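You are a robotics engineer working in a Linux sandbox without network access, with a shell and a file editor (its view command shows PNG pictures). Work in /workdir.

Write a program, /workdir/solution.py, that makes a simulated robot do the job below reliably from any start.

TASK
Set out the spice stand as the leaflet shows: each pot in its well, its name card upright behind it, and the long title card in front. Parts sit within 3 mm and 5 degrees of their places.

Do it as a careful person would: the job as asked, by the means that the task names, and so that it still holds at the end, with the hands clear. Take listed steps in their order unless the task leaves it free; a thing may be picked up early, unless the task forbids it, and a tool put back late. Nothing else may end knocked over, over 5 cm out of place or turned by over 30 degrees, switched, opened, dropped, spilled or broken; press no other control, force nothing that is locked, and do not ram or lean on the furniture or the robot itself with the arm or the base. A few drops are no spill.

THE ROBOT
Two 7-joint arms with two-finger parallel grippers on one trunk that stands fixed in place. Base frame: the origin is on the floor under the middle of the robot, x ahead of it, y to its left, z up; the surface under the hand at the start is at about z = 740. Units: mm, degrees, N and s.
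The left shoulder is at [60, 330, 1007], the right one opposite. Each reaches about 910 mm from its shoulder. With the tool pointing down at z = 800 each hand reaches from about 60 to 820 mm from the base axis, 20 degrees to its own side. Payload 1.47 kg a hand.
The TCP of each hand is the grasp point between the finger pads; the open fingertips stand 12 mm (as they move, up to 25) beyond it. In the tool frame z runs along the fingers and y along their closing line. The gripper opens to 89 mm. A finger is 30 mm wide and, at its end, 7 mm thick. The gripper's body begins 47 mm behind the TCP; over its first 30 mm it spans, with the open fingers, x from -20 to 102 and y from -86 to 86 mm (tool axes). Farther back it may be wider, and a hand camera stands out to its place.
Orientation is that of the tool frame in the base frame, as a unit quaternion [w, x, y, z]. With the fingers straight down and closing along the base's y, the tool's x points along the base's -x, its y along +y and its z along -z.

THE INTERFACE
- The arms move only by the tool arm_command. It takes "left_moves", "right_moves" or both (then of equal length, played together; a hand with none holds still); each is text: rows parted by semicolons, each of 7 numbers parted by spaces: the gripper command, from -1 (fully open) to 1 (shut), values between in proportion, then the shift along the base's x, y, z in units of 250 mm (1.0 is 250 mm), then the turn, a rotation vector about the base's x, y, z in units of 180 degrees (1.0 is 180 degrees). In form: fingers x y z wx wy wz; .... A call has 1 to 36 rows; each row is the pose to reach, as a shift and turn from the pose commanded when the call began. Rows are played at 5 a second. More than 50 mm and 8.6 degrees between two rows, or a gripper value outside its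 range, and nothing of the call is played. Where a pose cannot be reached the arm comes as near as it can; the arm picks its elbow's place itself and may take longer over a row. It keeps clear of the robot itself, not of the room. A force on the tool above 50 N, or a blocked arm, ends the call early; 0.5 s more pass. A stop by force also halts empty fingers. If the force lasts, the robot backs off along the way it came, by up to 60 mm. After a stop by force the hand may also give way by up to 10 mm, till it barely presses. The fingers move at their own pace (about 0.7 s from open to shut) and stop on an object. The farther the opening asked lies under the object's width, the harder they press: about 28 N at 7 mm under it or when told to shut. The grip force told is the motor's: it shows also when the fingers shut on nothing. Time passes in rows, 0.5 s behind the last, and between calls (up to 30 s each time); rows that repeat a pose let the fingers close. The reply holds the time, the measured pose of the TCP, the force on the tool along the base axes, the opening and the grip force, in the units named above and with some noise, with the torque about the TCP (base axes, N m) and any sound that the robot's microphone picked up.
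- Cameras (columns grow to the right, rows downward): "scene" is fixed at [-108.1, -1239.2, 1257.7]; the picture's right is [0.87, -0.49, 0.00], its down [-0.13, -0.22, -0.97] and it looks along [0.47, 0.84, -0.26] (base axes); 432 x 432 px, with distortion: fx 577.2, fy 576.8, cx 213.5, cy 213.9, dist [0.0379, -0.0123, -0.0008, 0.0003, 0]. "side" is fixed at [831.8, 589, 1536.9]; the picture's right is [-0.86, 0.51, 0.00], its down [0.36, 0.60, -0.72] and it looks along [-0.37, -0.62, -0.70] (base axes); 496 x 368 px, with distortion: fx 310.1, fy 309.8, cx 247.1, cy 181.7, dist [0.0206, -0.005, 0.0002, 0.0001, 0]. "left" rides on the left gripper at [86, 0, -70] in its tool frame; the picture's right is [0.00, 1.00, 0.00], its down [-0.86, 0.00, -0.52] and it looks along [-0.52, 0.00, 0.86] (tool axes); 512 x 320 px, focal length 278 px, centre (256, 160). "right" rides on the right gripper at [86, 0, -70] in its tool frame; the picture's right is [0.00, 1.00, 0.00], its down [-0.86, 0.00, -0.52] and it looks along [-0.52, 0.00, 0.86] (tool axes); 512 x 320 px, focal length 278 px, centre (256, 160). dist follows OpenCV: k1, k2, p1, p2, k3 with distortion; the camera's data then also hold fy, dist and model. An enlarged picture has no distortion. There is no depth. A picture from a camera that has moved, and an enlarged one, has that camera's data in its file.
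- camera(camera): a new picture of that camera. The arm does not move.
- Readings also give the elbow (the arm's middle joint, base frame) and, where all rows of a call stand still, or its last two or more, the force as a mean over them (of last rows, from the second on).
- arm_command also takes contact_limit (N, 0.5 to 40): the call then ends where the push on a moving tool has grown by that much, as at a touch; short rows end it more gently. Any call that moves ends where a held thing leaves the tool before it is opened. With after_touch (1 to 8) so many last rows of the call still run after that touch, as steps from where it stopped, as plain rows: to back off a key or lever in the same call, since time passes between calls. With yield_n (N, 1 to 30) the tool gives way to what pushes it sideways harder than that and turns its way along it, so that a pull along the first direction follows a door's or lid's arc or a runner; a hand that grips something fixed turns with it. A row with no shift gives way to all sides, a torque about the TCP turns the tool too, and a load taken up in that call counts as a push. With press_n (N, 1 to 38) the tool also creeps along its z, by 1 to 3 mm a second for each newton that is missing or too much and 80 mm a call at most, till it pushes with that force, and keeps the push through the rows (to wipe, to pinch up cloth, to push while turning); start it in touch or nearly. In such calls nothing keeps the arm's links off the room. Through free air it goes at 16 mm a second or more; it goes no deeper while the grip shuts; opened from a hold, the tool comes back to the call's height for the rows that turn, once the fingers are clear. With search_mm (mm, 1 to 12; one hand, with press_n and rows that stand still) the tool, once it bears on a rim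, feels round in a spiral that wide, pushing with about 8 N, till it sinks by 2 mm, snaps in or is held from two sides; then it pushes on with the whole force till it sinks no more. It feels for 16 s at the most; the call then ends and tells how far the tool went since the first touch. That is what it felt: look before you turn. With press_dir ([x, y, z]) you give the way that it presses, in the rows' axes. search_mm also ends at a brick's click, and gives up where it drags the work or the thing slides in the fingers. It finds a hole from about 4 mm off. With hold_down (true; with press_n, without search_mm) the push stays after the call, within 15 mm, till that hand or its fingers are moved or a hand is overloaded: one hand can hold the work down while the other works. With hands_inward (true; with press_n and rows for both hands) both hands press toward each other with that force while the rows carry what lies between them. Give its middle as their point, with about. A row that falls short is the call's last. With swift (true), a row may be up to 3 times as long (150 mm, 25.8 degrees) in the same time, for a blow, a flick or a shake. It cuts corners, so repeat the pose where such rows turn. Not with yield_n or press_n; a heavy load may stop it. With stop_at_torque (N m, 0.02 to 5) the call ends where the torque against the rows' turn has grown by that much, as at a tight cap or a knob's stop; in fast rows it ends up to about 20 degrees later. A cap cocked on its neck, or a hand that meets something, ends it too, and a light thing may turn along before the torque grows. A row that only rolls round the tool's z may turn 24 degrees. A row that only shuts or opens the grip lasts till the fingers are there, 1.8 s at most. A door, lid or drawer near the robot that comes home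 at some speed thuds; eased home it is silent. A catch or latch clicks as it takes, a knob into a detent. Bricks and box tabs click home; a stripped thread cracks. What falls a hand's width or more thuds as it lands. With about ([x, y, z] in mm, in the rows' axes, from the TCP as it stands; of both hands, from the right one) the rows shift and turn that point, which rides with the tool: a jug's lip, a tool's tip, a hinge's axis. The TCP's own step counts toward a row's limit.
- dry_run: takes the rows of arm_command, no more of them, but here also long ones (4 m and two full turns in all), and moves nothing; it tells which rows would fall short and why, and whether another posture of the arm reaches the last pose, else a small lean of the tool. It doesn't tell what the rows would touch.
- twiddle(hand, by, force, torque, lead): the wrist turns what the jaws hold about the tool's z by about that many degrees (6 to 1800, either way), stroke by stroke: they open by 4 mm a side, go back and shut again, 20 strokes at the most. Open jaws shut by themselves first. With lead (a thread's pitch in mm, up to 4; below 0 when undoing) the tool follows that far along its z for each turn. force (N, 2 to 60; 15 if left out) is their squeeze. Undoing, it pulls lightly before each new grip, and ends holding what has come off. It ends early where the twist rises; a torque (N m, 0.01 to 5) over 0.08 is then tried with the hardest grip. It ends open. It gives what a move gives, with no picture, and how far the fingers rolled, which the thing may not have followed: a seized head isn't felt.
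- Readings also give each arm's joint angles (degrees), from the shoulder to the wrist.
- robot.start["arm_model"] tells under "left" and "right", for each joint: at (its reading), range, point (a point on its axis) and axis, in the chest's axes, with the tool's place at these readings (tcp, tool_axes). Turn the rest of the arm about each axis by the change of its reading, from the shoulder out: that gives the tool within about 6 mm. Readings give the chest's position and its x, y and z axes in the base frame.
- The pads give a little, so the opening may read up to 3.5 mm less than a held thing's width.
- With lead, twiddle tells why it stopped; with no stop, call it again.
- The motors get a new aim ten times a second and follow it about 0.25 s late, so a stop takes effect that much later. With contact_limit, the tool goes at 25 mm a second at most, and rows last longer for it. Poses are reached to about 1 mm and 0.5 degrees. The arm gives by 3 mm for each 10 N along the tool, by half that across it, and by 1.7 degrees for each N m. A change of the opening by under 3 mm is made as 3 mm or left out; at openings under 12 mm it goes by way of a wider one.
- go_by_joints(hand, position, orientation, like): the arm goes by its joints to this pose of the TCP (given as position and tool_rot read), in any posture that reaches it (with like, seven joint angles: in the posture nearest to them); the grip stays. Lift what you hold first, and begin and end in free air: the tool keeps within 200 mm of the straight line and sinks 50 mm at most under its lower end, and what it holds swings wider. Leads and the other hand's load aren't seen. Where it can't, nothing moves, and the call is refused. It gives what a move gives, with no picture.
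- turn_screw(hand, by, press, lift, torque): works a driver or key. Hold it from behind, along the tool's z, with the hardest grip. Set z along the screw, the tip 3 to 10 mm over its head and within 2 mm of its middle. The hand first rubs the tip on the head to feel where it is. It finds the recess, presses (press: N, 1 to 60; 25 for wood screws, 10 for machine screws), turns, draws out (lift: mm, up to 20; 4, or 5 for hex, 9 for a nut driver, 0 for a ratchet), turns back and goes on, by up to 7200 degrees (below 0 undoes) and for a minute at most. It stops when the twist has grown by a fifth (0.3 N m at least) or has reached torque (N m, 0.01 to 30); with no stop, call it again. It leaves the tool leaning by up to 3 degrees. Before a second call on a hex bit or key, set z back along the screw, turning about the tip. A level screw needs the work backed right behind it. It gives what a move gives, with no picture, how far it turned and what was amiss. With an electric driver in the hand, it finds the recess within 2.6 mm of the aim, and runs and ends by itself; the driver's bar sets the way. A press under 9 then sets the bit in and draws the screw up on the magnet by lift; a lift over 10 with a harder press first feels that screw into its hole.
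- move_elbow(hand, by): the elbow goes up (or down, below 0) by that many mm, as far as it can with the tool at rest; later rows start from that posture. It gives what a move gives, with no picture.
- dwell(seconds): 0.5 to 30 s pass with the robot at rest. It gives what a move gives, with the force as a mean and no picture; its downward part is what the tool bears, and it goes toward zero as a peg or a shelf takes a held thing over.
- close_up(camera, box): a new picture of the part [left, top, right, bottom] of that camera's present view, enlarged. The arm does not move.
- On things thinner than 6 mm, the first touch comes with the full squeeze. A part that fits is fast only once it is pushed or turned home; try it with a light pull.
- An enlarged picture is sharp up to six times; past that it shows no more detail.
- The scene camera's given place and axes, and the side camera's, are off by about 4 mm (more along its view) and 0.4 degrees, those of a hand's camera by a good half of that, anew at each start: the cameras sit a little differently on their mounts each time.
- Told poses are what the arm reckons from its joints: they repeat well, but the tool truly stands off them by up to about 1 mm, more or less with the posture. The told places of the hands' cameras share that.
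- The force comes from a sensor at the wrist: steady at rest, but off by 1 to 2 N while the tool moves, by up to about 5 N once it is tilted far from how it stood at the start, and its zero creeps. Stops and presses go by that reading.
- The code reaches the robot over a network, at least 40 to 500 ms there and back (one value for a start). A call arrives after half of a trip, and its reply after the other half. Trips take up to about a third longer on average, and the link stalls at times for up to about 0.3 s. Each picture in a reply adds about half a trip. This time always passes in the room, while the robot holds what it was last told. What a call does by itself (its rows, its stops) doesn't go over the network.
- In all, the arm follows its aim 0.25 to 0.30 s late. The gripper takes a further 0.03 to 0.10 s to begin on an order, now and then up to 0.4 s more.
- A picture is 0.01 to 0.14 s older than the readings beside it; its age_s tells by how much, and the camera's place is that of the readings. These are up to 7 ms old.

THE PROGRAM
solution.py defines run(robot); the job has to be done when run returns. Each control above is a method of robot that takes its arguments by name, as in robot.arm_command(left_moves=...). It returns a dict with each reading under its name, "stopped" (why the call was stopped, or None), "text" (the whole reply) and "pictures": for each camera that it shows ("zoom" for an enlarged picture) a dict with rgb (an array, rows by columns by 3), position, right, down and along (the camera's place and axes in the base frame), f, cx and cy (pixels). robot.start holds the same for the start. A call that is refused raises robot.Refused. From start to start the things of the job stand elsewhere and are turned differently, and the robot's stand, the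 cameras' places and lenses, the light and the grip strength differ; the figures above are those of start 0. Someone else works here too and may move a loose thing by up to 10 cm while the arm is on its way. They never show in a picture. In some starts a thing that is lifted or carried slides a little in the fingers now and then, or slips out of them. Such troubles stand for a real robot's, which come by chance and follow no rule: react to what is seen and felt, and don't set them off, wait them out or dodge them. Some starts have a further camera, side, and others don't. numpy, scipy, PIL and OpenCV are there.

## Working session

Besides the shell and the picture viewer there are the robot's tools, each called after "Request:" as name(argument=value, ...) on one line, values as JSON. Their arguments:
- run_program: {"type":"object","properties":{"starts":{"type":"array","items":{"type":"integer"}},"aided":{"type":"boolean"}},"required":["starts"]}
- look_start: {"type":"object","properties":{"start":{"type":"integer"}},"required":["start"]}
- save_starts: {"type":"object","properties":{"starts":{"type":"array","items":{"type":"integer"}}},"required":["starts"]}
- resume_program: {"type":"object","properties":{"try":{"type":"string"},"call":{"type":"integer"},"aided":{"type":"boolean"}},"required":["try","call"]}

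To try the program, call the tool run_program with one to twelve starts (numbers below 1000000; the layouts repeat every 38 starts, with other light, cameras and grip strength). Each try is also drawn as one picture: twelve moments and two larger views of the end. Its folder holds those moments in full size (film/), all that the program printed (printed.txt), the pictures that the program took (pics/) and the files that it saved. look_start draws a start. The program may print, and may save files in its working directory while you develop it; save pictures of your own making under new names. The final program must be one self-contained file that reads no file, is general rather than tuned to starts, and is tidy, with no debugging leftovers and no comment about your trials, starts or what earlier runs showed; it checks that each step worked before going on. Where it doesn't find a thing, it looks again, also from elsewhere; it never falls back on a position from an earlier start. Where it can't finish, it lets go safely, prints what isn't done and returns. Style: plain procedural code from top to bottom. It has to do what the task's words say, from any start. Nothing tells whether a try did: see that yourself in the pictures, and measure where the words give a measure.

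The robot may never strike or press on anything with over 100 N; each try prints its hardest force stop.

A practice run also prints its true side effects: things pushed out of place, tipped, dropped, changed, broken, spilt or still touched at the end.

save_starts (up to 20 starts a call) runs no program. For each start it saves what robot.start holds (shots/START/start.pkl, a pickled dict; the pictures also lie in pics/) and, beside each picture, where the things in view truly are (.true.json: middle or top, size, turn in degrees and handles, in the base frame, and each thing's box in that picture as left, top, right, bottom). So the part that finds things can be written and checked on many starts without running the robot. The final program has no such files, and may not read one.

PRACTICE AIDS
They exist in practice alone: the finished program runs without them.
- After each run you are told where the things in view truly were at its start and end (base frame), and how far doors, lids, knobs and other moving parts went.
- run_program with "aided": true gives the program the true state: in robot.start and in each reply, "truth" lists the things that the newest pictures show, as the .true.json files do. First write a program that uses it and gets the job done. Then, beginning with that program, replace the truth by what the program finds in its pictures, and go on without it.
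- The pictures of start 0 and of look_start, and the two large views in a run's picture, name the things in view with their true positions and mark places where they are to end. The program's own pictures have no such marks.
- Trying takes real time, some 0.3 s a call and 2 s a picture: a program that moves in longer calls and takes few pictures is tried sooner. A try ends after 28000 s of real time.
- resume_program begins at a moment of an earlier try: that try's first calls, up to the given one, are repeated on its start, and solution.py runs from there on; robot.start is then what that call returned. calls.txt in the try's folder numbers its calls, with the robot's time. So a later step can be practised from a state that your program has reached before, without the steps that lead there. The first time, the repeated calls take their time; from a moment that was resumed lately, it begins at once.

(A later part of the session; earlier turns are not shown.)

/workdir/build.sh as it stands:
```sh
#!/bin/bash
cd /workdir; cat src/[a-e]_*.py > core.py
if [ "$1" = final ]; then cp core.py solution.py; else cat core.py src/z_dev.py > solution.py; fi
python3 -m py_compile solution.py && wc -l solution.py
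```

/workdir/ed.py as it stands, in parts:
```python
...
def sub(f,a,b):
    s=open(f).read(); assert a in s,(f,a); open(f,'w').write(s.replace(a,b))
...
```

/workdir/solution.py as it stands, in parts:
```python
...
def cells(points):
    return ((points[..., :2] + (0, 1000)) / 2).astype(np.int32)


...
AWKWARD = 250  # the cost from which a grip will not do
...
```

Request:
run_program(starts=[436,437,438,439,440,441,442,443,444,445,446,447], aided=true)

```text
start 436: the program ran to its end; ended at 556 s after 299 calls; force stops 0; side effects: none; picture: runs/079_start436/film.png
truly, at the start (base frame, mm): spice stand middle [619.0, 10.0, 768.0], turned -97.0 degrees; paprika pot middle [642.0, 218.0, 771.0], turned -89.0 degrees; paprika name card middle [706.0, -333.0, 785.0], turned -87.0 degrees; turmeric pot middle [552.0, 285.0, 771.0], turned -40.0 degrees; turmeric name card middle [698.0, -190.0, 785.0], turned -87.0 degrees; oregano pot middle [722.0, 220.0, 771.0], turned -89.0 degrees; oregano name card middle [618.0, -194.0, 785.0], turned -87.0 degrees; salt pot middle [640.0, 300.0, 771.0], turned -89.0 degrees; salt name card middle [626.0, -338.0, 785.0], turned -87.0 degrees; pepper pot middle [562.0, 216.0, 771.0], turned -89.0 degrees; pepper name card middle [702.0, -261.0, 785.0], turned -87.0 degrees; sumac pot middle [720.0, 302.0, 771.0], turned -89.0 degrees; sumac name card middle [622.0, -266.0, 785.0], turned -87.0 degrees; long title card middle [542.0, -270.0, 771.0], turned -87.0 degrees; blue lead middle [556.0, -660.0, 743.0]; yellow lead middle [556.0, -810.0, 743.0]
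truly, at the end (base frame, mm): spice stand middle [619.0, 10.0, 768.0], turned -97.0 degrees; paprika pot middle [585.0, 88.0, 776.0], turned -106.0 degrees; paprika name card middle [624.0, 84.0, 790.0], turned -97.0 degrees; turmeric pot middle [577.0, 15.0, 776.0], turned -67.0 degrees; turmeric name card middle [615.0, 10.0, 790.0], turned -97.0 degrees; oregano pot middle [567.0, -59.0, 776.0], turned -116.0 degrees; oregano name card middle [606.0, -62.0, 790.0], turned -97.0 degrees; salt pot middle [670.0, 79.0, 802.0], turned -115.0 degrees; salt name card middle [708.0, 74.0, 816.0], turned -97.0 degrees; pepper pot middle [660.0, 5.0, 802.0], turned -106.0 degrees; pepper name card middle [699.0, 0.0, 816.0], turned -97.0 degrees; sumac pot middle [651.0, -68.0, 802.0], turned -138.0 degrees; sumac name card middle [690.0, -74.0, 816.0], turned -97.0 degrees; long title card middle [533.0, 21.0, 765.0], turned -97.0 degrees; red lead middle [556.0, -510.0, 743.0]; red plug middle [665.0, -473.0, 747.0], turned -90.0 degrees
real 392 s [" ['salt card']"] straighten 0 ['Trouble: the paprika card slipped out of the fingers.', 'The spice stand is set out.'] VERDICT ok worst 1.0

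start 437: the program ran to its end; ended at 548 s after 288 calls; force stops 0; side effects: none; picture: runs/079_start437/film.png
truly, at the start (base frame, mm): spice stand middle [609.0, 111.0, 768.0], turned -94.0 degrees; paprika pot middle [622.0, 310.0, 771.0], turned -100.0 degrees; paprika name card middle [710.0, -249.0, 785.0], turned -93.0 degrees; turmeric pot middle [558.0, 405.0, 771.0], turned -100.0 degrees; turmeric name card middle [716.0, -105.0, 785.0], turned -93.0 degrees; oregano pot middle [685.0, 287.0, 771.0], turned -9.0 degrees; oregano name card middle [637.0, -102.0, 785.0], turned -93.0 degrees; salt pot middle [637.0, 391.0, 771.0], turned -100.0 degrees; salt name card middle [630.0, -246.0, 785.0], turned -93.0 degrees; pepper pot middle [544.0, 324.0, 771.0], turned -100.0 degrees; pepper name card middle [713.0, -177.0, 785.0], turned -93.0 degrees; sumac pot middle [716.0, 377.0, 771.0], turned -100.0 degrees; sumac name card middle [633.0, -174.0, 785.0], turned -93.0 degrees; long title card middle [553.0, -170.0, 771.0], turned -93.0 degrees; blue lead middle [556.0, -560.0, 743.0]; red lead middle [556.0, -410.0, 743.0]
truly, at the end (base frame, mm): spice stand middle [575.0, 109.0, 768.0], turned -95.0 degrees; paprika pot middle [538.0, 186.0, 776.0], turned -75.0 degrees; paprika name card middle [576.0, 184.0, 790.0], turned -95.0 degrees; turmeric pot middle [532.0, 112.0, 776.0], turned -134.0 degrees; turmeric name card middle [570.0, 109.0, 790.0], turned -94.0 degrees; oregano pot middle [526.0, 39.0, 776.0], turned -24.0 degrees; oregano name card middle [565.0, 35.0, 790.0], turned -94.0 degrees; salt pot middle [622.0, 180.0, 802.0], turned -115.0 degrees; salt name card middle [661.0, 177.0, 816.0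], turned -95.0 degrees; pepper pot middle [617.0, 106.0, 802.0], turned -124.0 degrees; pepper name card middle [655.0, 104.0, 816.0], turned -95.0 degrees; sumac pot middle [611.0, 32.0, 802.0], turned -134.0 degrees; sumac name card middle [649.0, 29.0, 816.0], turned -95.0 degrees; long title card middle [488.0, 116.0, 765.0], turned -94.0 degrees; red lead middle [556.0, -410.0, 743.0]; blue lead middle [556.0, -560.0, 743.0]
real 378 s [' []'] straighten 0 ['The spice stand is set out.'] VERDICT ok worst 2.2

start 438: the program ran to its end; ended at 710 s after 327 calls; force stops 0; side effects: none; picture: runs/079_start438/film.png
truly, at the start (base frame, mm): spice stand middle [686.0, 74.0, 768.0], turned 87.0 degrees; paprika pot middle [666.0, 278.0, 771.0], turned -84.0 degrees; paprika name card middle [766.0, -290.0, 785.0], turned -83.0 degrees; turmeric pot middle [577.0, 351.0, 771.0], turned -84.0 degrees; turmeric name card middle [748.0, -147.0, 785.0], turned -83.0 degrees; oregano pot middle [745.0, 287.0, 771.0], turned -84.0 degrees; oregano name card middle [668.0, -157.0, 785.0], turned -83.0 degrees; salt pot middle [664.0, 347.0, 771.0], turned -151.0 degrees; salt name card middle [686.0, -300.0, 785.0], turned -83.0 degrees; pepper pot middle [586.0, 269.0, 771.0], turned -84.0 degrees; pepper name card middle [757.0, -219.0, 785.0], turned -83.0 degrees; sumac pot middle [736.0, 368.0, 771.0], turned -84.0 degrees; sumac name card middle [677.0, -229.0, 785.0], turned -83.0 degrees; long title card middle [598.0, -239.0, 771.0], turned -83.0 degrees; blue lead middle [606.0, -610.0, 743.0]; yellow lead middle [606.0, -760.0, 743.0]
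truly, at the end (base frame, mm): spice stand middle [653.0, 74.0, 768.0], turned 85.0 degrees; paprika pot middle [688.0, -3.0, 776.0], turned -110.0 degrees; paprika name card middle [650.0, 1.0, 790.0], turned 85.0 degrees; turmeric pot middle [695.0, 70.0, 776.0], turned -108.0 degrees; turmeric name card middle [657.0, 74.0, 790.0], turned 85.0 degrees; oregano pot middle [701.0, 145.0, 776.0], turned -98.0 degrees; oregano name card middle [663.0, 147.0, 790.0], turned 86.0 degrees; salt pot middle [604.0, 5.0, 802.0], turned 150.0 degrees; salt name card middle [566.0, 9.0, 816.0], turned 85.0 degrees; pepper pot middle [610.0, 78.0, 802.0], turned -108.0 degrees; pepper name card middle [572.0, 81.0, 816.0], turned 85.0 degrees; sumac pot middle [616.0, 151.0, 802.0], turned -108.0 degrees; sumac name card middle [578.0, 154.0, 816.0], turned 85.0 degrees; long title card middle [739.0, 65.0, 765.0], turned 85.0 degrees; red lead middle [606.0, -460.0, 743.0]; blue lead middle [606.0, -610.0, 743.0]
real 459 s [" ['title card']"] straighten 0 ['Trouble: the salt pot slipped out of the fingers.', 'The spice stand is set out.'] VERDICT ok worst 1.7

start 439: the program ran to its end; ended at 766 s after 323 calls; force stops 0; side effects: none; picture: runs/079_start439/film.png
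truly, at the start (base frame, mm): spice stand middle [667.0, 71.0, 768.0], turned -87.0 degrees; paprika pot middle [693.0, 276.0, 771.0], turned -91.0 degrees; paprika name card middle [753.0, -259.0, 785.0], turned -88.0 degrees; turmeric pot middle [615.0, 360.0, 771.0], turned -91.0 degrees; turmeric name card middle [747.0, -115.0, 785.0], turned -88.0 degrees; oregano pot middle [773.0, 275.0, 771.0], turned -91.0 degrees; oregano name card middle [667.0, -118.0, 785.0], turned -88.0 degrees; salt pot middle [695.0, 358.0, 771.0], turned -91.0 degrees; salt name card middle [673.0, -262.0, 785.0], turned -88.0 degrees; pepper pot middle [595.0, 287.0, 771.0], turned 94.0 degrees; pepper name card middle [750.0, -187.0, 785.0], turned -88.0 degrees; sumac pot middle [775.0, 357.0, 771.0], turned -91.0 degrees; sumac name card middle [670.0, -190.0, 785.0], turned -88.0 degrees; long title card middle [590.0, -193.0, 771.0], turned -88.0 degrees; blue lead middle [606.0, -610.0, 743.0]; yellow lead middle [606.0, -760.0, 743.0]
truly, at the end (base frame, mm): spice stand middle [627.0, 70.0, 768.0], turned -88.0 degrees; paprika pot middle [580.0, 141.0, 776.0], turned -108.0 degrees; paprika name card middle [620.0, 142.0, 790.0], turned -87.0 degrees; turmeric pot middle [583.0, 67.0, 776.0], turned -120.0 degrees; turmeric name card middle [623.0, 70.0, 790.0], turned -88.0 degrees; oregano pot middle [586.0, -6.0, 776.0], turned -110.0 degrees; oregano name card middle [626.0, -3.0, 790.0], turned -88.0 degrees; salt pot middle [665.0, 144.0, 802.0], turned -108.0 degrees; salt name card middle [705.0, 146.0, 816.0], turned -88.0 degrees; pepper pot middle [668.0, 71.0, 802.0], turned 60.0 degrees; pepper name card middle [707.0, 72.0, 816.0], turned -88.0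 degrees; sumac pot middle [671.0, -2.0, 802.0], turned -121.0 degrees; sumac name card middle [710.0, 0.0, 816.0], turned -88.0 degrees; long title card middle [540.0, 66.0, 765.0], turned -88.0 degrees; red lead middle [606.0, -460.0, 743.0]; blue lead middle [606.0, -610.0, 743.0]
real 474 s [' []'] straighten 0 ['Trouble: the pepper pot slipped out of the fingers.', 'The spice stand is set out.'] VERDICT ok worst 2.0

start 440: the program ran to its end; ended at 545 s after 298 calls; force stops 0; side effects: none; picture: runs/079_start440/film.png
truly, at the start (base frame, mm): spice stand middle [626.0, 110.0, 768.0], turned -88.0 degrees; paprika pot middle [624.0, 326.0, 771.0], turned -102.0 degrees; paprika name card middle [719.0, -206.0, 785.0], turned -87.0 degrees; turmeric pot middle [562.0, 423.0, 771.0], turned -102.0 degrees; turmeric name card middle [713.0, -62.0, 785.0], turned -87.0 degrees; oregano pot middle [702.0, 309.0, 771.0], turned -102.0 degrees; oregano name card middle [633.0, -65.0, 785.0], turned -87.0 degrees; salt pot middle [657.0, 397.0, 771.0], turned 159.0 degrees; salt name card middle [639.0, -209.0, 785.0], turned -87.0 degrees; pepper pot middle [546.0, 342.0, 771.0], turned -102.0 degrees; pepper name card middle [716.0, -134.0, 785.0], turned -87.0 degrees; sumac pot middle [719.0, 390.0, 771.0], turned -102.0 degrees; sumac name card middle [636.0, -137.0, 785.0], turned -87.0 degrees; long title card middle [556.0, -141.0, 771.0], turned -87.0 degrees; blue lead middle [556.0, -560.0, 743.0]; red lead middle [556.0, -410.0, 743.0]
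truly, at the end (base frame, mm): spice stand middle [588.0, 106.0, 768.0], turned -89.0 degrees; paprika pot middle [543.0, 179.0, 776.0], turned -120.0 degrees; paprika name card middle [583.0, 179.0, 790.0], turned -88.0 degrees; turmeric pot middle [545.0, 105.0, 776.0], turned -141.0 degrees; turmeric name card middle [584.0, 105.0, 790.0], turned -89.0 degrees; oregano pot middle [546.0, 32.0, 776.0], turned -142.0 degrees; oregano name card middle [585.0, 33.0, 790.0], turned -90.0 degrees; salt pot middle [628.0, 180.0, 802.0], turned 171.0 degrees; salt name card middle [668.0, 180.0, 816.0], turned -89.0 degrees; pepper pot middle [629.0, 106.0, 802.0], turned -121.0 degrees; pepper name card middle [669.0, 107.0, 816.0], turned -89.0 degrees; sumac pot middle [630.0, 33.0, 802.0], turned -132.0 degrees; sumac name card middle [670.0, 34.0, 816.0], turned -89.0 degrees; long title card middle [501.0, 105.0, 765.0], turned -89.0 degrees; red lead middle [556.0, -410.0, 743.0]; blue lead middle [556.0, -560.0, 743.0]
real 376 s [' []'] straighten 0 ['The spice stand is set out.'] VERDICT ok worst 1.4

start 441: the program ran to its end; ended at 579 s after 305 calls; force stops 0; side effects: none; picture: runs/079_start441/film.png
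truly, at the start (base frame, mm): spice stand middle [670.0, -40.0, 768.0], turned -89.0 degrees; paprika pot middle [673.0, 170.0, 771.0], turned -94.0 degrees; paprika name card middle [763.0, -371.0, 785.0], turned -81.0 degrees; turmeric pot middle [599.0, 257.0, 771.0], turned -94.0 degrees; turmeric name card middle [740.0, -229.0, 785.0], turned -81.0 degrees; oregano pot middle [753.0, 165.0, 771.0], turned -94.0 degrees; oregano name card middle [661.0, -242.0, 785.0], turned -81.0 degrees; salt pot middle [678.0, 252.0, 771.0], turned -94.0 degrees; salt name card middle [684.0, -384.0, 785.0], turned -81.0 degrees; pepper pot middle [605.0, 155.0, 771.0], turned 109.0 degrees; pepper name card middle [752.0, -300.0, 785.0], turned -81.0 degrees; sumac pot middle [758.0, 247.0, 771.0], turned -94.0 degrees; sumac name card middle [673.0, -313.0, 785.0], turned -81.0 degrees; long title card middle [594.0, -325.0, 771.0], turned -81.0 degrees; red lead middle [606.0, -560.0, 743.0]; blue lead middle [606.0, -710.0, 743.0]
truly, at the end (base frame, mm): spice stand middle [636.0, -36.0, 768.0], turned -88.0 degrees; paprika pot middle [590.0, 37.0, 776.0], turned -100.0 degrees; paprika name card middle [629.0, 37.0, 790.0], turned -88.0 degrees; turmeric pot middle [592.0, -37.0, 776.0], turned -122.0 degrees; turmeric name card middle [632.0, -35.0, 790.0], turned -88.0 degrees; oregano pot middle [594.0, -110.0, 776.0], turned -84.0 degrees; oregano name card middle [634.0, -108.0, 790.0], turned -89.0 degrees; salt pot middle [675.0, 39.0, 802.0], turned -111.0 degrees; salt name card middle [714.0, 40.0, 816.0], turned -88.0 degrees; pepper pot middle [677.0, -34.0, 802.0], turned 92.0 degrees; pepper name card middle [716.0, -33.0, 816.0], turned -88.0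 degrees; sumac pot middle [679.0, -108.0, 802.0], turned -155.0 degrees; sumac name card middle [718.0, -106.0, 816.0], turned -88.0 degrees; long title card middle [548.0, -39.0, 765.0], turned -88.0 degrees; red lead middle [606.0, -560.0, 743.0]; red plug middle [715.0, -523.0, 747.0], turned -90.0 degrees
real 400 s [' []'] straighten 0 ['Trouble: the sumac pot slipped out of the fingers.', 'The spice stand is set out.'] VERDICT ok worst 2.2

start 442: the program ran to its end; ended at 808 s after 384 calls; force stops 0; side effects: none; picture: runs/079_start442/film.png
truly, at the start (base frame, mm): spice stand middle [616.0, 3.0, 768.0], turned -92.0 degrees; paprika pot middle [608.0, 225.0, 771.0], turned -106.0 degrees; paprika name card middle [700.0, -344.0, 785.0], turned -87.0 degrees; turmeric pot middle [553.0, 325.0, 771.0], turned -106.0 degrees; turmeric name card middle [693.0, -200.0, 785.0], turned -87.0 degrees; oregano pot middle [685.0, 204.0, 771.0], turned -106.0 degrees; oregano name card middle [613.0, -204.0, 785.0], turned -87.0 degrees; salt pot middle [630.0, 304.0, 771.0], turned -106.0 degrees; salt name card middle [620.0, -348.0, 785.0], turned -87.0 degrees; pepper pot middle [542.0, 234.0, 771.0], turned -91.0 degrees; pepper name card middle [697.0, -272.0, 785.0], turned -87.0 degrees; sumac pot middle [707.0, 283.0, 771.0], turned -106.0 degrees; sumac name card middle [617.0, -276.0, 785.0], turned -87.0 degrees; long title card middle [537.0, -280.0, 771.0], turned -87.0 degrees; blue lead middle [556.0, -660.0, 743.0]; grey pot board middle [619.0, 265.0, 746.0], turned -106.0 degrees
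truly, at the end (base frame, mm): spice stand middle [616.0, 3.0, 768.0], turned -92.0 degrees; paprika pot middle [576.0, 77.0, 776.0], turned 106.0 degrees; paprika name card middle [615.0, 76.0, 790.0], turned -92.0 degrees; turmeric pot middle [574.0, 4.0, 776.0], turned -137.0 degrees; turmeric name card middle [612.0, 3.0, 790.0], turned -92.0 degrees; oregano pot middle [572.0, -70.0, 776.0], turned -138.0 degrees; oregano name card middle [611.0, -71.0, 790.0], turned -92.0 degrees; salt pot middle [661.0, 76.0, 802.0], turned -127.0 degrees; salt name card middle [699.0, 75.0, 816.0], turned -92.0 degrees; pepper pot middle [658.0, 1.0, 802.0], turned -93.0 degrees; pepper name card middle [697.0, 0.0, 816.0], turned -92.0 degrees; sumac pot middle [657.0, -72.0, 802.0], turned -157.0 degrees; sumac name card middle [695.0, -73.0, 816.0], turned -92.0 degrees; long title card middle [530.0, 5.0, 765.0], turned -92.0 degrees; red lead middle [556.0, -510.0, 743.0]; red plug middle [665.0, -473.0, 747.0], turned -90.0 degrees
real 522 s [" ['salt card']"] straighten 0 ['Trouble: the paprika pot slipped out of the fingers.', 'Trouble: the paprika pot slipped out of the fingers.', 'The spice stand is set out.'] VERDICT ok worst 1.7

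start 443: the program ran to its end; ended at 553 s after 292 calls; force stops 0; side effects: none; picture: runs/079_start443/film.png
truly, at the start (base frame, mm): spice stand middle [677.0, -25.0, 768.0], turned -92.0 degrees; paprika pot middle [679.0, 158.0, 771.0], turned -90.0 degrees; paprika name card middle [771.0, -360.0, 785.0], turned -83.0 degrees; turmeric pot middle [604.0, 260.0, 771.0], turned 175.0 degrees; turmeric name card middle [752.0, -217.0, 785.0], turned -83.0 degrees; oregano pot middle [759.0, 158.0, 771.0], turned -90.0 degrees; oregano name card middle [673.0, -227.0, 785.0], turned -83.0 degrees; salt pot middle [679.0, 240.0, 771.0], turned -90.0 degrees; salt name card middle [692.0, -370.0, 785.0], turned -83.0 degrees; pepper pot middle [599.0, 157.0, 771.0], turned -90.0 degrees; pepper name card middle [762.0, -288.0, 785.0], turned -83.0 degrees; sumac pot middle [759.0, 240.0, 771.0], turned -90.0 degrees; sumac name card middle [682.0, -299.0, 785.0], turned -83.0 degrees; long title card middle [603.0, -309.0, 771.0], turned -83.0 degrees; grey pot board middle [679.0, 199.0, 746.0], turned -90.0 degrees; grey card board middle [682.0, -299.0, 752.0], turned -83.0 degrees
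truly, at the end (base frame, mm): spice stand middle [643.0, -26.0, 768.0], turned -92.0 degrees; paprika pot middle [601.0, 49.0, 776.0], turned -100.0 degrees; paprika name card middle [640.0, 47.0, 790.0], turned -92.0 degrees; turmeric pot middle [598.0, -25.0, 776.0], turned 144.0 degrees; turmeric name card middle [639.0, -26.0, 790.0], turned -91.0 degrees; oregano pot middle [596.0, -98.0, 776.0], turned -94.0 degrees; oregano name card middle [636.0, -99.0, 790.0], turned -92.0 degrees; salt pot middle [686.0, 45.0, 802.0], turned -110.0 degrees; salt name card middle [725.0, 44.0, 816.0], turned -92.0 degrees; pepper pot middle [683.0, -28.0, 802.0], turned -101.0 degrees; pepper name card middle [723.0, -29.0, 816.0], turned -92.0 degrees; sumac pot middle [681.0, -101.0, 802.0], turned -145.0 degrees; sumac name card middle [720.0, -102.0, 816.0], turned -92.0 degrees; long title card middle [555.0, -24.0, 765.0], turned -92.0 degrees; red lead middle [606.0, -560.0, 743.0]; red plug middle [715.0, -523.0, 747.0], turned -90.0 degrees
real 379 s [" ['pepper card']"] straighten 0 ['The spice stand is set out.'] VERDICT ok worst 2.2

start 444: the program ran to its end; ended at 530 s after 286 calls; force stops 0; side effects: none; picture: runs/079_start444/film.png
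truly, at the start (base frame, mm): spice stand middle [629.0, 68.0, 768.0], turned -90.0 degrees; paprika pot middle [636.0, 245.0, 771.0], turned 110.0 degrees; paprika name card middle [715.0, -255.0, 785.0], turned -81.0 degrees; turmeric pot middle [572.0, 349.0, 771.0], turned -90.0 degrees; turmeric name card middle [692.0, -112.0, 785.0], turned -81.0 degrees; oregano pot middle [743.0, 254.0, 771.0], turned 7.0 degrees; oregano name card middle [613.0, -125.0, 785.0], turned -81.0 degrees; salt pot middle [652.0, 349.0, 771.0], turned -90.0 degrees; salt name card middle [636.0, -267.0, 785.0], turned -81.0 degrees; pepper pot middle [572.0, 267.0, 771.0], turned -90.0 degrees; pepper name card middle [704.0, -184.0, 785.0], turned -81.0 degrees; sumac pot middle [732.0, 349.0, 771.0], turned -90.0 degrees; sumac name card middle [625.0, -196.0, 785.0], turned -81.0 degrees; long title card middle [546.0, -209.0, 771.0], turned -81.0 degrees; blue lead middle [556.0, -610.0, 743.0]; yellow lead middle [556.0, -760.0, 743.0]
truly, at the end (base frame, mm): spice stand middle [595.0, 66.0, 768.0], turned -90.0 degrees; paprika pot middle [552.0, 139.0, 776.0], turned 99.0 degrees; paprika name card middle [591.0, 140.0, 790.0], turned -90.0 degrees; turmeric pot middle [552.0, 66.0, 776.0], turned -120.0 degrees; turmeric name card middle [591.0, 65.0, 790.0], turned -90.0 degrees; oregano pot middle [551.0, -8.0, 776.0], turned -23.0 degrees; oregano name card middle [591.0, -9.0, 790.0], turned -91.0 degrees; salt pot middle [637.0, 140.0, 802.0], turned -110.0 degrees; salt name card middle [676.0, 139.0, 816.0], turned -90.0 degrees; pepper pot middle [637.0, 65.0, 802.0], turned -80.0 degrees; pepper name card middle [676.0, 66.0, 816.0], turned -90.0 degrees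; sumac pot middle [636.0, -9.0, 802.0], turned -121.0 degrees; sumac name card middle [676.0, -9.0, 816.0], turned -90.0 degrees; long title card middle [508.0, 66.0, 765.0], turned -90.0 degrees; red lead middle [556.0, -460.0, 743.0]; red plug middle [665.0, -498.0, 747.0], turned -90.0 degrees
real 359 s [" ['salt card', 'pepper card']"] straighten 0 ['The spice stand is set out.'] VERDICT ok worst 1.4

start 445: the program ran to its end; ended at 495 s after 273 calls; force stops 0; side effects: none; picture: runs/079_start445/film.png
truly, at the start (base frame, mm): spice stand middle [631.0, 12.0, 768.0], turned -97.0 degrees; paprika pot middle [607.0, 207.0, 771.0], turned -91.0 degrees; paprika name card middle [705.0, -334.0, 785.0], turned -86.0 degrees; turmeric pot middle [536.0, 285.0, 771.0], turned 83.0 degrees; turmeric name card middle [694.0, -190.0, 785.0], turned -86.0 degrees; oregano pot middle [688.0, 218.0, 771.0], turned -179.0 degrees; oregano name card middle [615.0, -196.0, 785.0], turned -86.0 degrees; salt pot middle [609.0, 289.0, 771.0], turned -91.0 degrees; salt name card middle [625.0, -340.0, 785.0], turned -86.0 degrees; pepper pot middle [527.0, 209.0, 771.0], turned -91.0 degrees; pepper name card middle [700.0, -262.0, 785.0], turned -86.0 degrees; sumac pot middle [689.0, 287.0, 771.0], turned -91.0 degrees; sumac name card middle [620.0, -268.0, 785.0], turned -86.0 degrees; long title card middle [540.0, -273.0, 771.0], turned -86.0 degrees; blue lead middle [556.0, -660.0, 743.0]; red lead middle [556.0, -510.0, 743.0]
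truly, at the end (base frame, mm): spice stand middle [631.0, 12.0, 768.0], turned -97.0 degrees; paprika pot middle [598.0, 91.0, 776.0], turned -109.0 degrees; paprika name card middle [637.0, 85.0, 790.0], turned -97.0 degrees; turmeric pot middle [588.0, 17.0, 776.0], turned 56.0 degrees; turmeric name card middle [627.0, 12.0, 790.0], turned -98.0 degrees; oregano pot middle [578.0, -56.0, 776.0], turned 154.0 degrees; oregano name card middle [617.0, -60.0, 790.0], turned -98.0 degrees; salt pot middle [682.0, 80.0, 802.0], turned -109.0 degrees; salt name card middle [720.0, 75.0, 816.0], turned -97.0 degrees; pepper pot middle [672.0, 6.0, 802.0], turned -99.0 degrees; pepper name card middle [711.0, 2.0, 816.0], turned -97.0 degrees; sumac pot middle [663.0, -67.0, 802.0], turned -149.0 degrees; sumac name card middle [701.0, -72.0, 816.0], turned -97.0 degrees; long title card middle [544.0, 24.0, 765.0], turned -97.0 degrees; red lead middle [556.0, -510.0, 743.0]; red plug middle [665.0, -473.0, 747.0], turned -90.0 degrees
real 354 s [' []'] straighten 0 ['The spice stand is set out.'] VERDICT ok worst 1.5

start 446: the program ran to its end; ended at 558 s after 293 calls; force stops 0; side effects: none; picture: runs/079_start446/film.png
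truly, at the start (base frame, mm): spice stand middle [666.0, 56.0, 768.0], turned -86.0 degrees; paprika pot middle [689.0, 249.0, 771.0], turned -35.0 degrees; paprika name card middle [733.0, -274.0, 785.0], turned -93.0 degrees; turmeric pot middle [587.0, 333.0, 771.0], turned -81.0 degrees; turmeric name card middle [740.0, -130.0, 785.0], turned -93.0 degrees; oregano pot middle [758.0, 278.0, 771.0], turned -81.0 degrees; oregano name card middle [660.0, -127.0, 785.0], turned -93.0 degrees; salt pot middle [666.0, 346.0, 771.0], turned -81.0 degrees; salt name card middle [653.0, -271.0, 785.0], turned -93.0 degrees; pepper pot middle [600.0, 252.0, 771.0], turned -81.0 degrees; pepper name card middle [737.0, -202.0, 785.0], turned -93.0 degrees; sumac pot middle [745.0, 359.0, 771.0], turned -81.0 degrees; sumac name card middle [657.0, -199.0, 785.0], turned -93.0 degrees; long title card middle [577.0, -195.0, 771.0], turned -93.0 degrees; grey pot board middle [673.0, 305.0, 746.0], turned -81.0 degrees; grey card board middle [657.0, -199.0, 752.0], turned -93.0 degrees
truly, at the end (base frame, mm): spice stand middle [629.0, 57.0, 768.0], turned -86.0 degrees; paprika pot middle [580.0, 127.0, 776.0], turned -38.0 degrees; paprika name card middle [620.0, 129.0, 790.0], turned -85.0 degrees; turmeric pot middle [585.0, 54.0, 776.0], turned -116.0 degrees; turmeric name card middle [626.0, 57.0, 790.0], turned -86.0 degrees; oregano pot middle [591.0, -20.0, 776.0], turned -108.0 degrees; oregano name card middle [630.0, -16.0, 790.0], turned -86.0 degrees; salt pot middle [665.0, 133.0, 802.0], turned -107.0 degrees; salt name card middle [704.0, 136.0, 816.0], turned -86.0 degrees; pepper pot middle [670.0, 60.0, 802.0], turned -96.0 degrees; pepper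 name card middle [710.0, 64.0, 816.0], turned -86.0 degrees; sumac pot middle [676.0, -13.0, 802.0], turned -118.0 degrees; sumac name card middle [715.0, -9.0, 816.0], turned -86.0 degrees; long title card middle [543.0, 51.0, 765.0], turned -85.0 degrees; red lead middle [606.0, -460.0, 743.0]; blue lead middle [606.0, -610.0, 743.0]
real 390 s [' []'] straighten 0 ['The spice stand is set out.'] VERDICT ok worst 2.2

start 447: the program ran to its end; ended at 552 s after 284 calls; force stops 0; side effects: none; picture: runs/079_start447/film.png
truly, at the start (base frame, mm): spice stand middle [640.0, 19.0, 768.0], turned -87.0 degrees; paprika pot middle [643.0, 200.0, 771.0], turned -90.0 degrees; paprika name card middle [708.0, -332.0, 785.0], turned -97.0 degrees; turmeric pot middle [563.0, 282.0, 771.0], turned -90.0 degrees; turmeric name card middle [725.0, -189.0, 785.0], turned -97.0 degrees; oregano pot middle [723.0, 200.0, 771.0], turned -90.0 degrees; oregano name card middle [645.0, -179.0, 785.0], turned -97.0 degrees; salt pot middle [643.0, 282.0, 771.0], turned -90.0 degrees; salt name card middle [629.0, -322.0, 785.0], turned -97.0 degrees; pepper pot middle [563.0, 200.0, 771.0], turned -90.0 degrees; pepper name card middle [717.0, -260.0, 785.0], turned -97.0 degrees; sumac pot middle [723.0, 282.0, 771.0], turned -90.0 degrees; sumac name card middle [637.0, -251.0, 785.0], turned -97.0 degrees; long title card middle [558.0, -242.0, 771.0], turned -97.0 degrees; blue lead middle [556.0, -660.0, 743.0]; yellow lead middle [556.0, -810.0, 743.0]
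truly, at the end (base frame, mm): spice stand middle [603.0, 18.0, 768.0], turned -87.0 degrees; paprika pot middle [557.0, 89.0, 776.0], turned -108.0 degrees; paprika name card middle [596.0, 91.0, 790.0], turned -87.0 degrees; turmeric pot middle [560.0, 16.0, 776.0], turned -117.0 degrees; turmeric name card middle [599.0, 18.0, 790.0], turned -87.0 degrees; oregano pot middle [563.0, -58.0, 776.0], turned -98.0 degrees; oregano name card middle [603.0, -57.0, 790.0], turned -87.0 degrees; salt pot middle [642.0, 94.0, 802.0], turned -107.0 degrees; salt name card middle [681.0, 96.0, 816.0], turned -87.0 degrees; pepper pot middle [645.0, 19.0, 802.0], turned -97.0 degrees; pepper name card middle [684.0, 22.0, 816.0], turned -87.0 degrees; sumac pot middle [649.0, -54.0, 802.0], turned -138.0 degrees; sumac name card middle [687.0, -52.0, 816.0], turned -87.0 degrees; long title card middle [517.0, 14.0, 765.0], turned -87.0 degrees; red lead middle [556.0, -510.0, 743.0]; red plug middle [665.0, -473.0, 747.0], turned -90.0 degrees
real 374 s [' []'] straighten 0 ['The spice stand is set out.'] VERDICT ok worst 1.2
```

```bash
cd /workdir && ./build.sh final && cmp solution.py final_3.py && grep -n -i -E "truth|pickle|open\(|debug|trial|start [0-9]" solution.py; python3 - <<'E'
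import ast,re,collections
s=open('/workdir/solution.py').read(); t=ast.parse(s)
names=collections.Counter(n.id for n in ast.walk(t) if isinstance(n,ast.Name) and isinstance(n.ctx,ast.Load))
top=[n.name for n in t.body if isinstance(n,(ast.FunctionDef,ast.ClassDef))]+[x.id for n in t.body if isinstance(n,ast.Assign) for tg in n.targets for x in ast.walk(tg) if isinstance(x,ast.Name)]+[(a.asname or a.name) for n in t.body if isinstance(n,(ast.Import,ast.ImportFrom)) for a in n.names]
print('unused top',[n for n in top if not names[n]], 'dups',[n for n,c in collections.Counter(top).items() if c>1])
import builtins
for f in t.body:
    if isinstance(f,ast.FunctionDef):
        st={n.id for n in ast.walk(f) if isinstance(n,ast.Name) and isinstance(n.ctx,ast.Store)}|{a.arg for n in ast.walk(f) if isinstance(n,ast.arguments) for a in n.args+n.kwonlyargs+[x for x in (n.vararg,n.kwarg) if x]}|{n.name for n in ast.walk(f) if isinstance(n,(ast.FunctionDef,ast.ExceptHandler)) and n is not f and n.name}
        ld={n.id for n in ast.walk(f) if isinstance(n,ast.Name) and isinstance(n.ctx,ast.Load)}
        if st-ld-{'_'}: print(f.name,'unused',st-ld-{'_'})
        und=ld-st-set(top)-set(dir(builtins))
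        if und: print(f.name,'UNDEFINED',und)
        sh=st&set(top)
        if sh: print(f.name,'shadows',sh)
E
```

```text
1995 solution.py
unused top ['run'] dups []
sweep shadows {'cells'}
search_pushes shadows {'order'}
plan_face_grip shadows {'seating'}
```

```bash
cd /workdir && ls && cmp solution.py final_3.py && wc -l solution.py && grep -n "cells\b" src/*.py | head -30; grep -n "\border\b" src/*.py | head -40; grep -n "\bseating\b" src/*.py | head
```

```text
__pycache__
build.sh
cardset.pkl
cols.pkl
core.py
devruns.pkl
dims.py
dv.py
e1.py
e10.py
e11.py
e12.py
e13.py
e14.py
e15.py
e16.py
e17.py
e18.py
e19.py
e2.py
e20.py
e21.py
e22.pkl
e22.py
e22.txt
e23.py
e24.py
e25.py
e26.py
e27.py
e28.py
e3.py
e4.py
e5.py
e6.py
e7.py
e8.py
e9.py
ed.py
efit.py
exp.py
final_1.py
final_2.py
final_3.py
h1.py
h2.py
h_a.txt
h_b.txt
hook_drop.py
judge.py
judge2.py
kin.py
lg.sh
lib0.py
lib1.py
mk6.sh
mkset.py
mont.py
o1.py
o10.py
o11.py
o12.pkl
o12.py
o13.py
o14.py
o15.py
o16.py
o2.py
o3.py
o4.py
o5.py
o6.py
o7.py
o8.py
o9.py
off.py
p1.py
p10.py
p11.py
p12.py
p13.py
p14.py
p15.py
p16.py
p17.py
p18.py
p19.py
p2.py
p20.py
p21.py
p22.py
p23.py
p24.py
p25.py
p26.py
p27.py
p28.py
p29.py
p3.py
p30.py
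p31.py
p32.py
p33.py
p34.py
p4.py
p5.py
p6.py
p7.py
p8.py
p9.py
pics
prog.py
rect.py
runs
shots
solution.py
src
src_v1
src_v2
src_v3
src_v4
src_v5
src_v6
src_v7
src_v7a
src_v7pre
start0
t1.py
t10.py
t11.py
t12.py
t13.py
t14.py
t15.py
t16.py
t17.py
t2.py
t20.py
t3.py
t4.py
t5.py
t6.py
t7.py
t8.py
t9.py
tools_truth.py
v
x.py
x1.py
x10.py
x11.py
x12.py
x13.py
x14.py
x15.py
x16.py
x17.py
x2.py
x3.py
x4.py
x5.py
x6.py
x7.py
x8.py
x9.py
1995 solution.py
src/a_model.py:213:def cells(points):
src/a_model.py:221:        cv2.fillConvexPoly(heights, cv2.convexHull(cells(corners)), corners[:, 2].max())
src/a_model.py:226:    spots = cells(points).clip(0, len(heights) - 1)
src/b_vision.py:137:        cells = np.round(turned[:, :2] / cell).astype(int)
src/b_vision.py:140:            np.add.at(stamp, (cells[on, 1], cells[on, 0]), -(turned[on, 3] + 1j * turned[on, 4]) ** 2)
src/c_motion.py:117:def order(mover, control, **arguments):
src/c_motion.py:148:        order(hand, ROBOT["robot"].arm_command, **arguments)
src/c_motion.py:206:        order(hand, ROBOT["robot"].go_by_joints, hand=hand, position=goal[:3, 3].tolist(),
src/e_work.py:259:    order, queue, reached = itertools.count(1), [(0, 0, 0, POSE[name], [])], {}
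src/e_work.py:272:                heapq.heappush(queue, (rank, next(order), cost + price, after, strokes + [stroke]))
src/e_work.py:343:            seating = min(AWKWARD, seating_cost(name, face @ grip))
src/e_work.py:344:            options.append((cost + price + seating, POSE[name] @ face, pose))
src/e_work.py:568:def seating(name, seat, lift):
src/e_work.py:585:        travel(hand, eased(hand, seating(name, seat, HOVER + aslant / 2 * (name in CARDS))))
src/e_work.py:586:        expected, fits = seating(name, seat, 0), measure_held(name)
src/e_work.py:589:        change = parts(inv(expected) @ seating(name, seat, 0))
src/e_work.py:592:        move(hand, seating(name, seat, DEPTH + 6), step=8)
src/e_work.py:593:        goal = seating(name, seat, 0.3)
```

```bash
cd /workdir && cat ed.py build.sh judge2.py
```

```text
import re
def sub(f,a,b):
    s=open(f).read(); assert a in s,(f,a); open(f,'w').write(s.replace(a,b))
def subdef(f,name,new):
    s=open(f).read(); i=s.index('def %s('%name); m=re.search(r'\n\n\n(?=\S)',s[i:]); j=i+m.start() if m else len(s.rstrip('\n'))
    open(f,'w').write(s[:i]+new.strip('\n')+s[j:] if new else s[:i]+s[j+3:])
A,B,C,D,W,Z=['src/'+n+'.py' for n in('a_model','b_vision','c_motion','d_find','e_work','z_dev')]
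#!/bin/bash
cd /workdir; cat src/[a-e]_*.py > core.py
if [ "$1" = final ]; then cp core.py solution.py; else cat core.py src/z_dev.py > solution.py; fi
python3 -m py_compile solution.py && wc -l solution.py
"""rows: start; stand x y yaw; then paprika, turmeric, oregano, salt, pepper, sumac (pot x y z, card x y z yaw); title x y z yaw"""
import sys, numpy as np
Q=[]
for x,back in ((-74,0),(0,0),(74,0),(-74,1),(0,1),(74,1)):
    Q+=[(x,42 if back else -43,802 if back else 776),(x,81 if back else -4,816 if back else 790)]
Q.append((0,-87,765))
for l in sys.stdin:
    f=[[float(v) for v in p.split()] for p in l.split(';')]
    (n,),s,P=f[0],f[1],f[2:]; assert len(P)==13
    a=np.radians(s[2]); R=np.array([[np.cos(a),-np.sin(a)],[np.sin(a),np.cos(a)]])
    e=[np.linalg.norm(np.r_[(np.array(p[:2])-s[:2])@R-q[:2],p[2]-q[2]]) for p,q in zip(P,Q)]
    print(int(n),'worst %.1f mm'%max(e),'card turn %.0f deg'%max(abs((p[3]-s[2]+180)%360-180) for p in P if len(p)>3))
```

```bash
cd /workdir && sed -n 130,145p src/b_vision.py && sed -n 255,276p src/e_work.py && sed -n 332,350p src/e_work.py
```

```text
        down, across = np.gradient(plan, axis=(0, 1))
        field = ((across + 1j * down) ** 2).sum(2)
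        inside = (spots > 3).all(2) & (spots < view["size"] - 3).all(2)
        fields[z] = np.fft.fft2((inside * field / (np.abs(field) + 0.025 ** 2)).astype(np.complex64))
    best, best_turn = np.full(x.shape, -np.inf), np.zeros(x.shape)
    for turn in turns:
        turned, total = placed_edges(at(rz=turn), edges), 0
        cells = np.round(turned[:, :2] / cell).astype(int)
        for z, field in fields.items():
            stamp, on = np.zeros(x.shape, np.complex64), levels == z
            np.add.at(stamp, (cells[on, 1], cells[on, 0]), -(turned[on, 3] + 1j * turned[on, 4]) ** 2)
            total = total + field * np.fft.fft2(stamp).conj()
        score = np.fft.ifft2(total).real
        best_turn[score > best] = turn
        best = np.maximum(best, score)
    best[np.hypot(x, y) > reach] = -np.inf


def search_pushes(name, target, heights, tried):
    """The first of the pushes that bring a lying card nearest to the target, and how near that is."""
    order, queue, reached = itertools.count(1), [(0, 0, 0, POSE[name], [])], {}
    while queue and len(reached) < 150:
        _, _, cost, pose, strokes = heapq.heappop(queue)
        place = (*np.round(centre_of(name, pose)[:2] / 14), round(heading(pose[:, 0]) % 180 / 20))
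        if place in reached or (strokes and stroke_cost(*strokes[-1][1:]) > 85):
            continue
        reached[place] = norm(centre_of(name, pose) - target) if strokes else np.inf, strokes[:1]
        if reached[place][0] < 40:
            break
        for price, after, stroke in pushes(name, settled(name, pose, heights) if strokes else pose, heights, tried):
            centre = centre_of(name, after)
            if centre[0] > target[0] - 15:
                rank = cost + price + norm(centre - target)
                heapq.heappush(queue, (rank, next(order), cost + price, after, strokes + [stroke]))
    return min(reached.values(), key=lambda option: option[0])


def plan_slide(name, target, tried):
    for x, bearing, flip, bite in itertools.product(holding_places(name), range(0, 360, 10), (0, 180), (11, 16, 22)):
        aim = MIDDLE[name] @ at(x, ry=bearing) @ DOWN @ at(rz=flip)
        edge = placed(inv(aim), EDGES[name][:, :3])
        grip = aim @ at(z=edge[np.abs(edge[:, 0]) < 3, 2].min() + bite - fingertip(0))
        pose = POSE[name] @ grip
        if pose[2, 2] > 0.1 or strain("right", pose) > AWKWARD:
            continue
        way_in = [pose] + [raised(backed(pose, 38), by) for by in (0, 30, 60)]
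        gap = min(clearance(placed(step, HAND_SKIN[14]), obstacles) for step in way_in)
        cost = strain("right", pose) + max(0, 5 - gap) ** 2 + 22 - bite + 10 * pose[2, 2] + abs(x) / 10
        for face, price in ((at(), 0), (at(rz=180), 15)) if gap > 1.5 else ():
            seating = min(AWKWARD, seating_cost(name, face @ grip))
            options.append((cost + price + seating, POSE[name] @ face, pose))
    return min(options, key=lambda option: option[0])[1:] if options else None


def plan_lay_down(name):
    """The hand's pose that leans the card it holds on the open table."""
    card, options = placed(inv(tool("right")) @ POSE[name], skin(BOXES[name])), []
```

```bash
cd /workdir && cat > p35.py <<'E'
from ed import *
sub(B,"cells = np.round(turned[:, :2] / cell)","bins = np.round(turned[:, :2] / cell)")
sub(B,"(cells[on, 1], cells[on, 0])","(bins[on, 1], bins[on, 0])")
sub(W,"order, queue, reached =","serial, queue, reached =")
sub(W,"next(order)","next(serial)")
sub(W,"seating = min(AWKWARD, seating_cost","to_seat = min(AWKWARD, seating_cost")
sub(W,"cost + price + seating,","cost + price + to_seat,")
E
python3 p35.py && ./build.sh final && diff solution.py final_3.py; cp solution.py final_4.py; rm -rf src_v8; cp -r src src_v8; awk 'length>120' solution.py | wc -l; grep -n "truth\|open(\|pickle" solution.py
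```

```text
1995 solution.py
369c369
<         bins = np.round(turned[:, :2] / cell).astype(int)
---
>         cells = np.round(turned[:, :2] / cell).astype(int)
372c372
<             np.add.at(stamp, (bins[on, 1], bins[on, 0]), -(turned[on, 3] + 1j * turned[on, 4]) ** 2)
---
>             np.add.at(stamp, (cells[on, 1], cells[on, 0]), -(turned[on, 3] + 1j * turned[on, 4]) ** 2)
1352c1352
<     serial, queue, reached = itertools.count(1), [(0, 0, 0, POSE[name], [])], {}
---
>     order, queue, reached = itertools.count(1), [(0, 0, 0, POSE[name], [])], {}
1365c1365
<                 heapq.heappush(queue, (rank, next(serial), cost + price, after, strokes + [stroke]))
---
>                 heapq.heappush(queue, (rank, next(order), cost + price, after, strokes + [stroke]))
1436,1437c1436,1437
<             to_seat = min(AWKWARD, seating_cost(name, face @ grip))
<             options.append((cost + price + to_seat, POSE[name] @ face, pose))
---
>             seating = min(AWKWARD, seating_cost(name, face @ grip))
>             options.append((cost + price + seating, POSE[name] @ face, pose))
0
```

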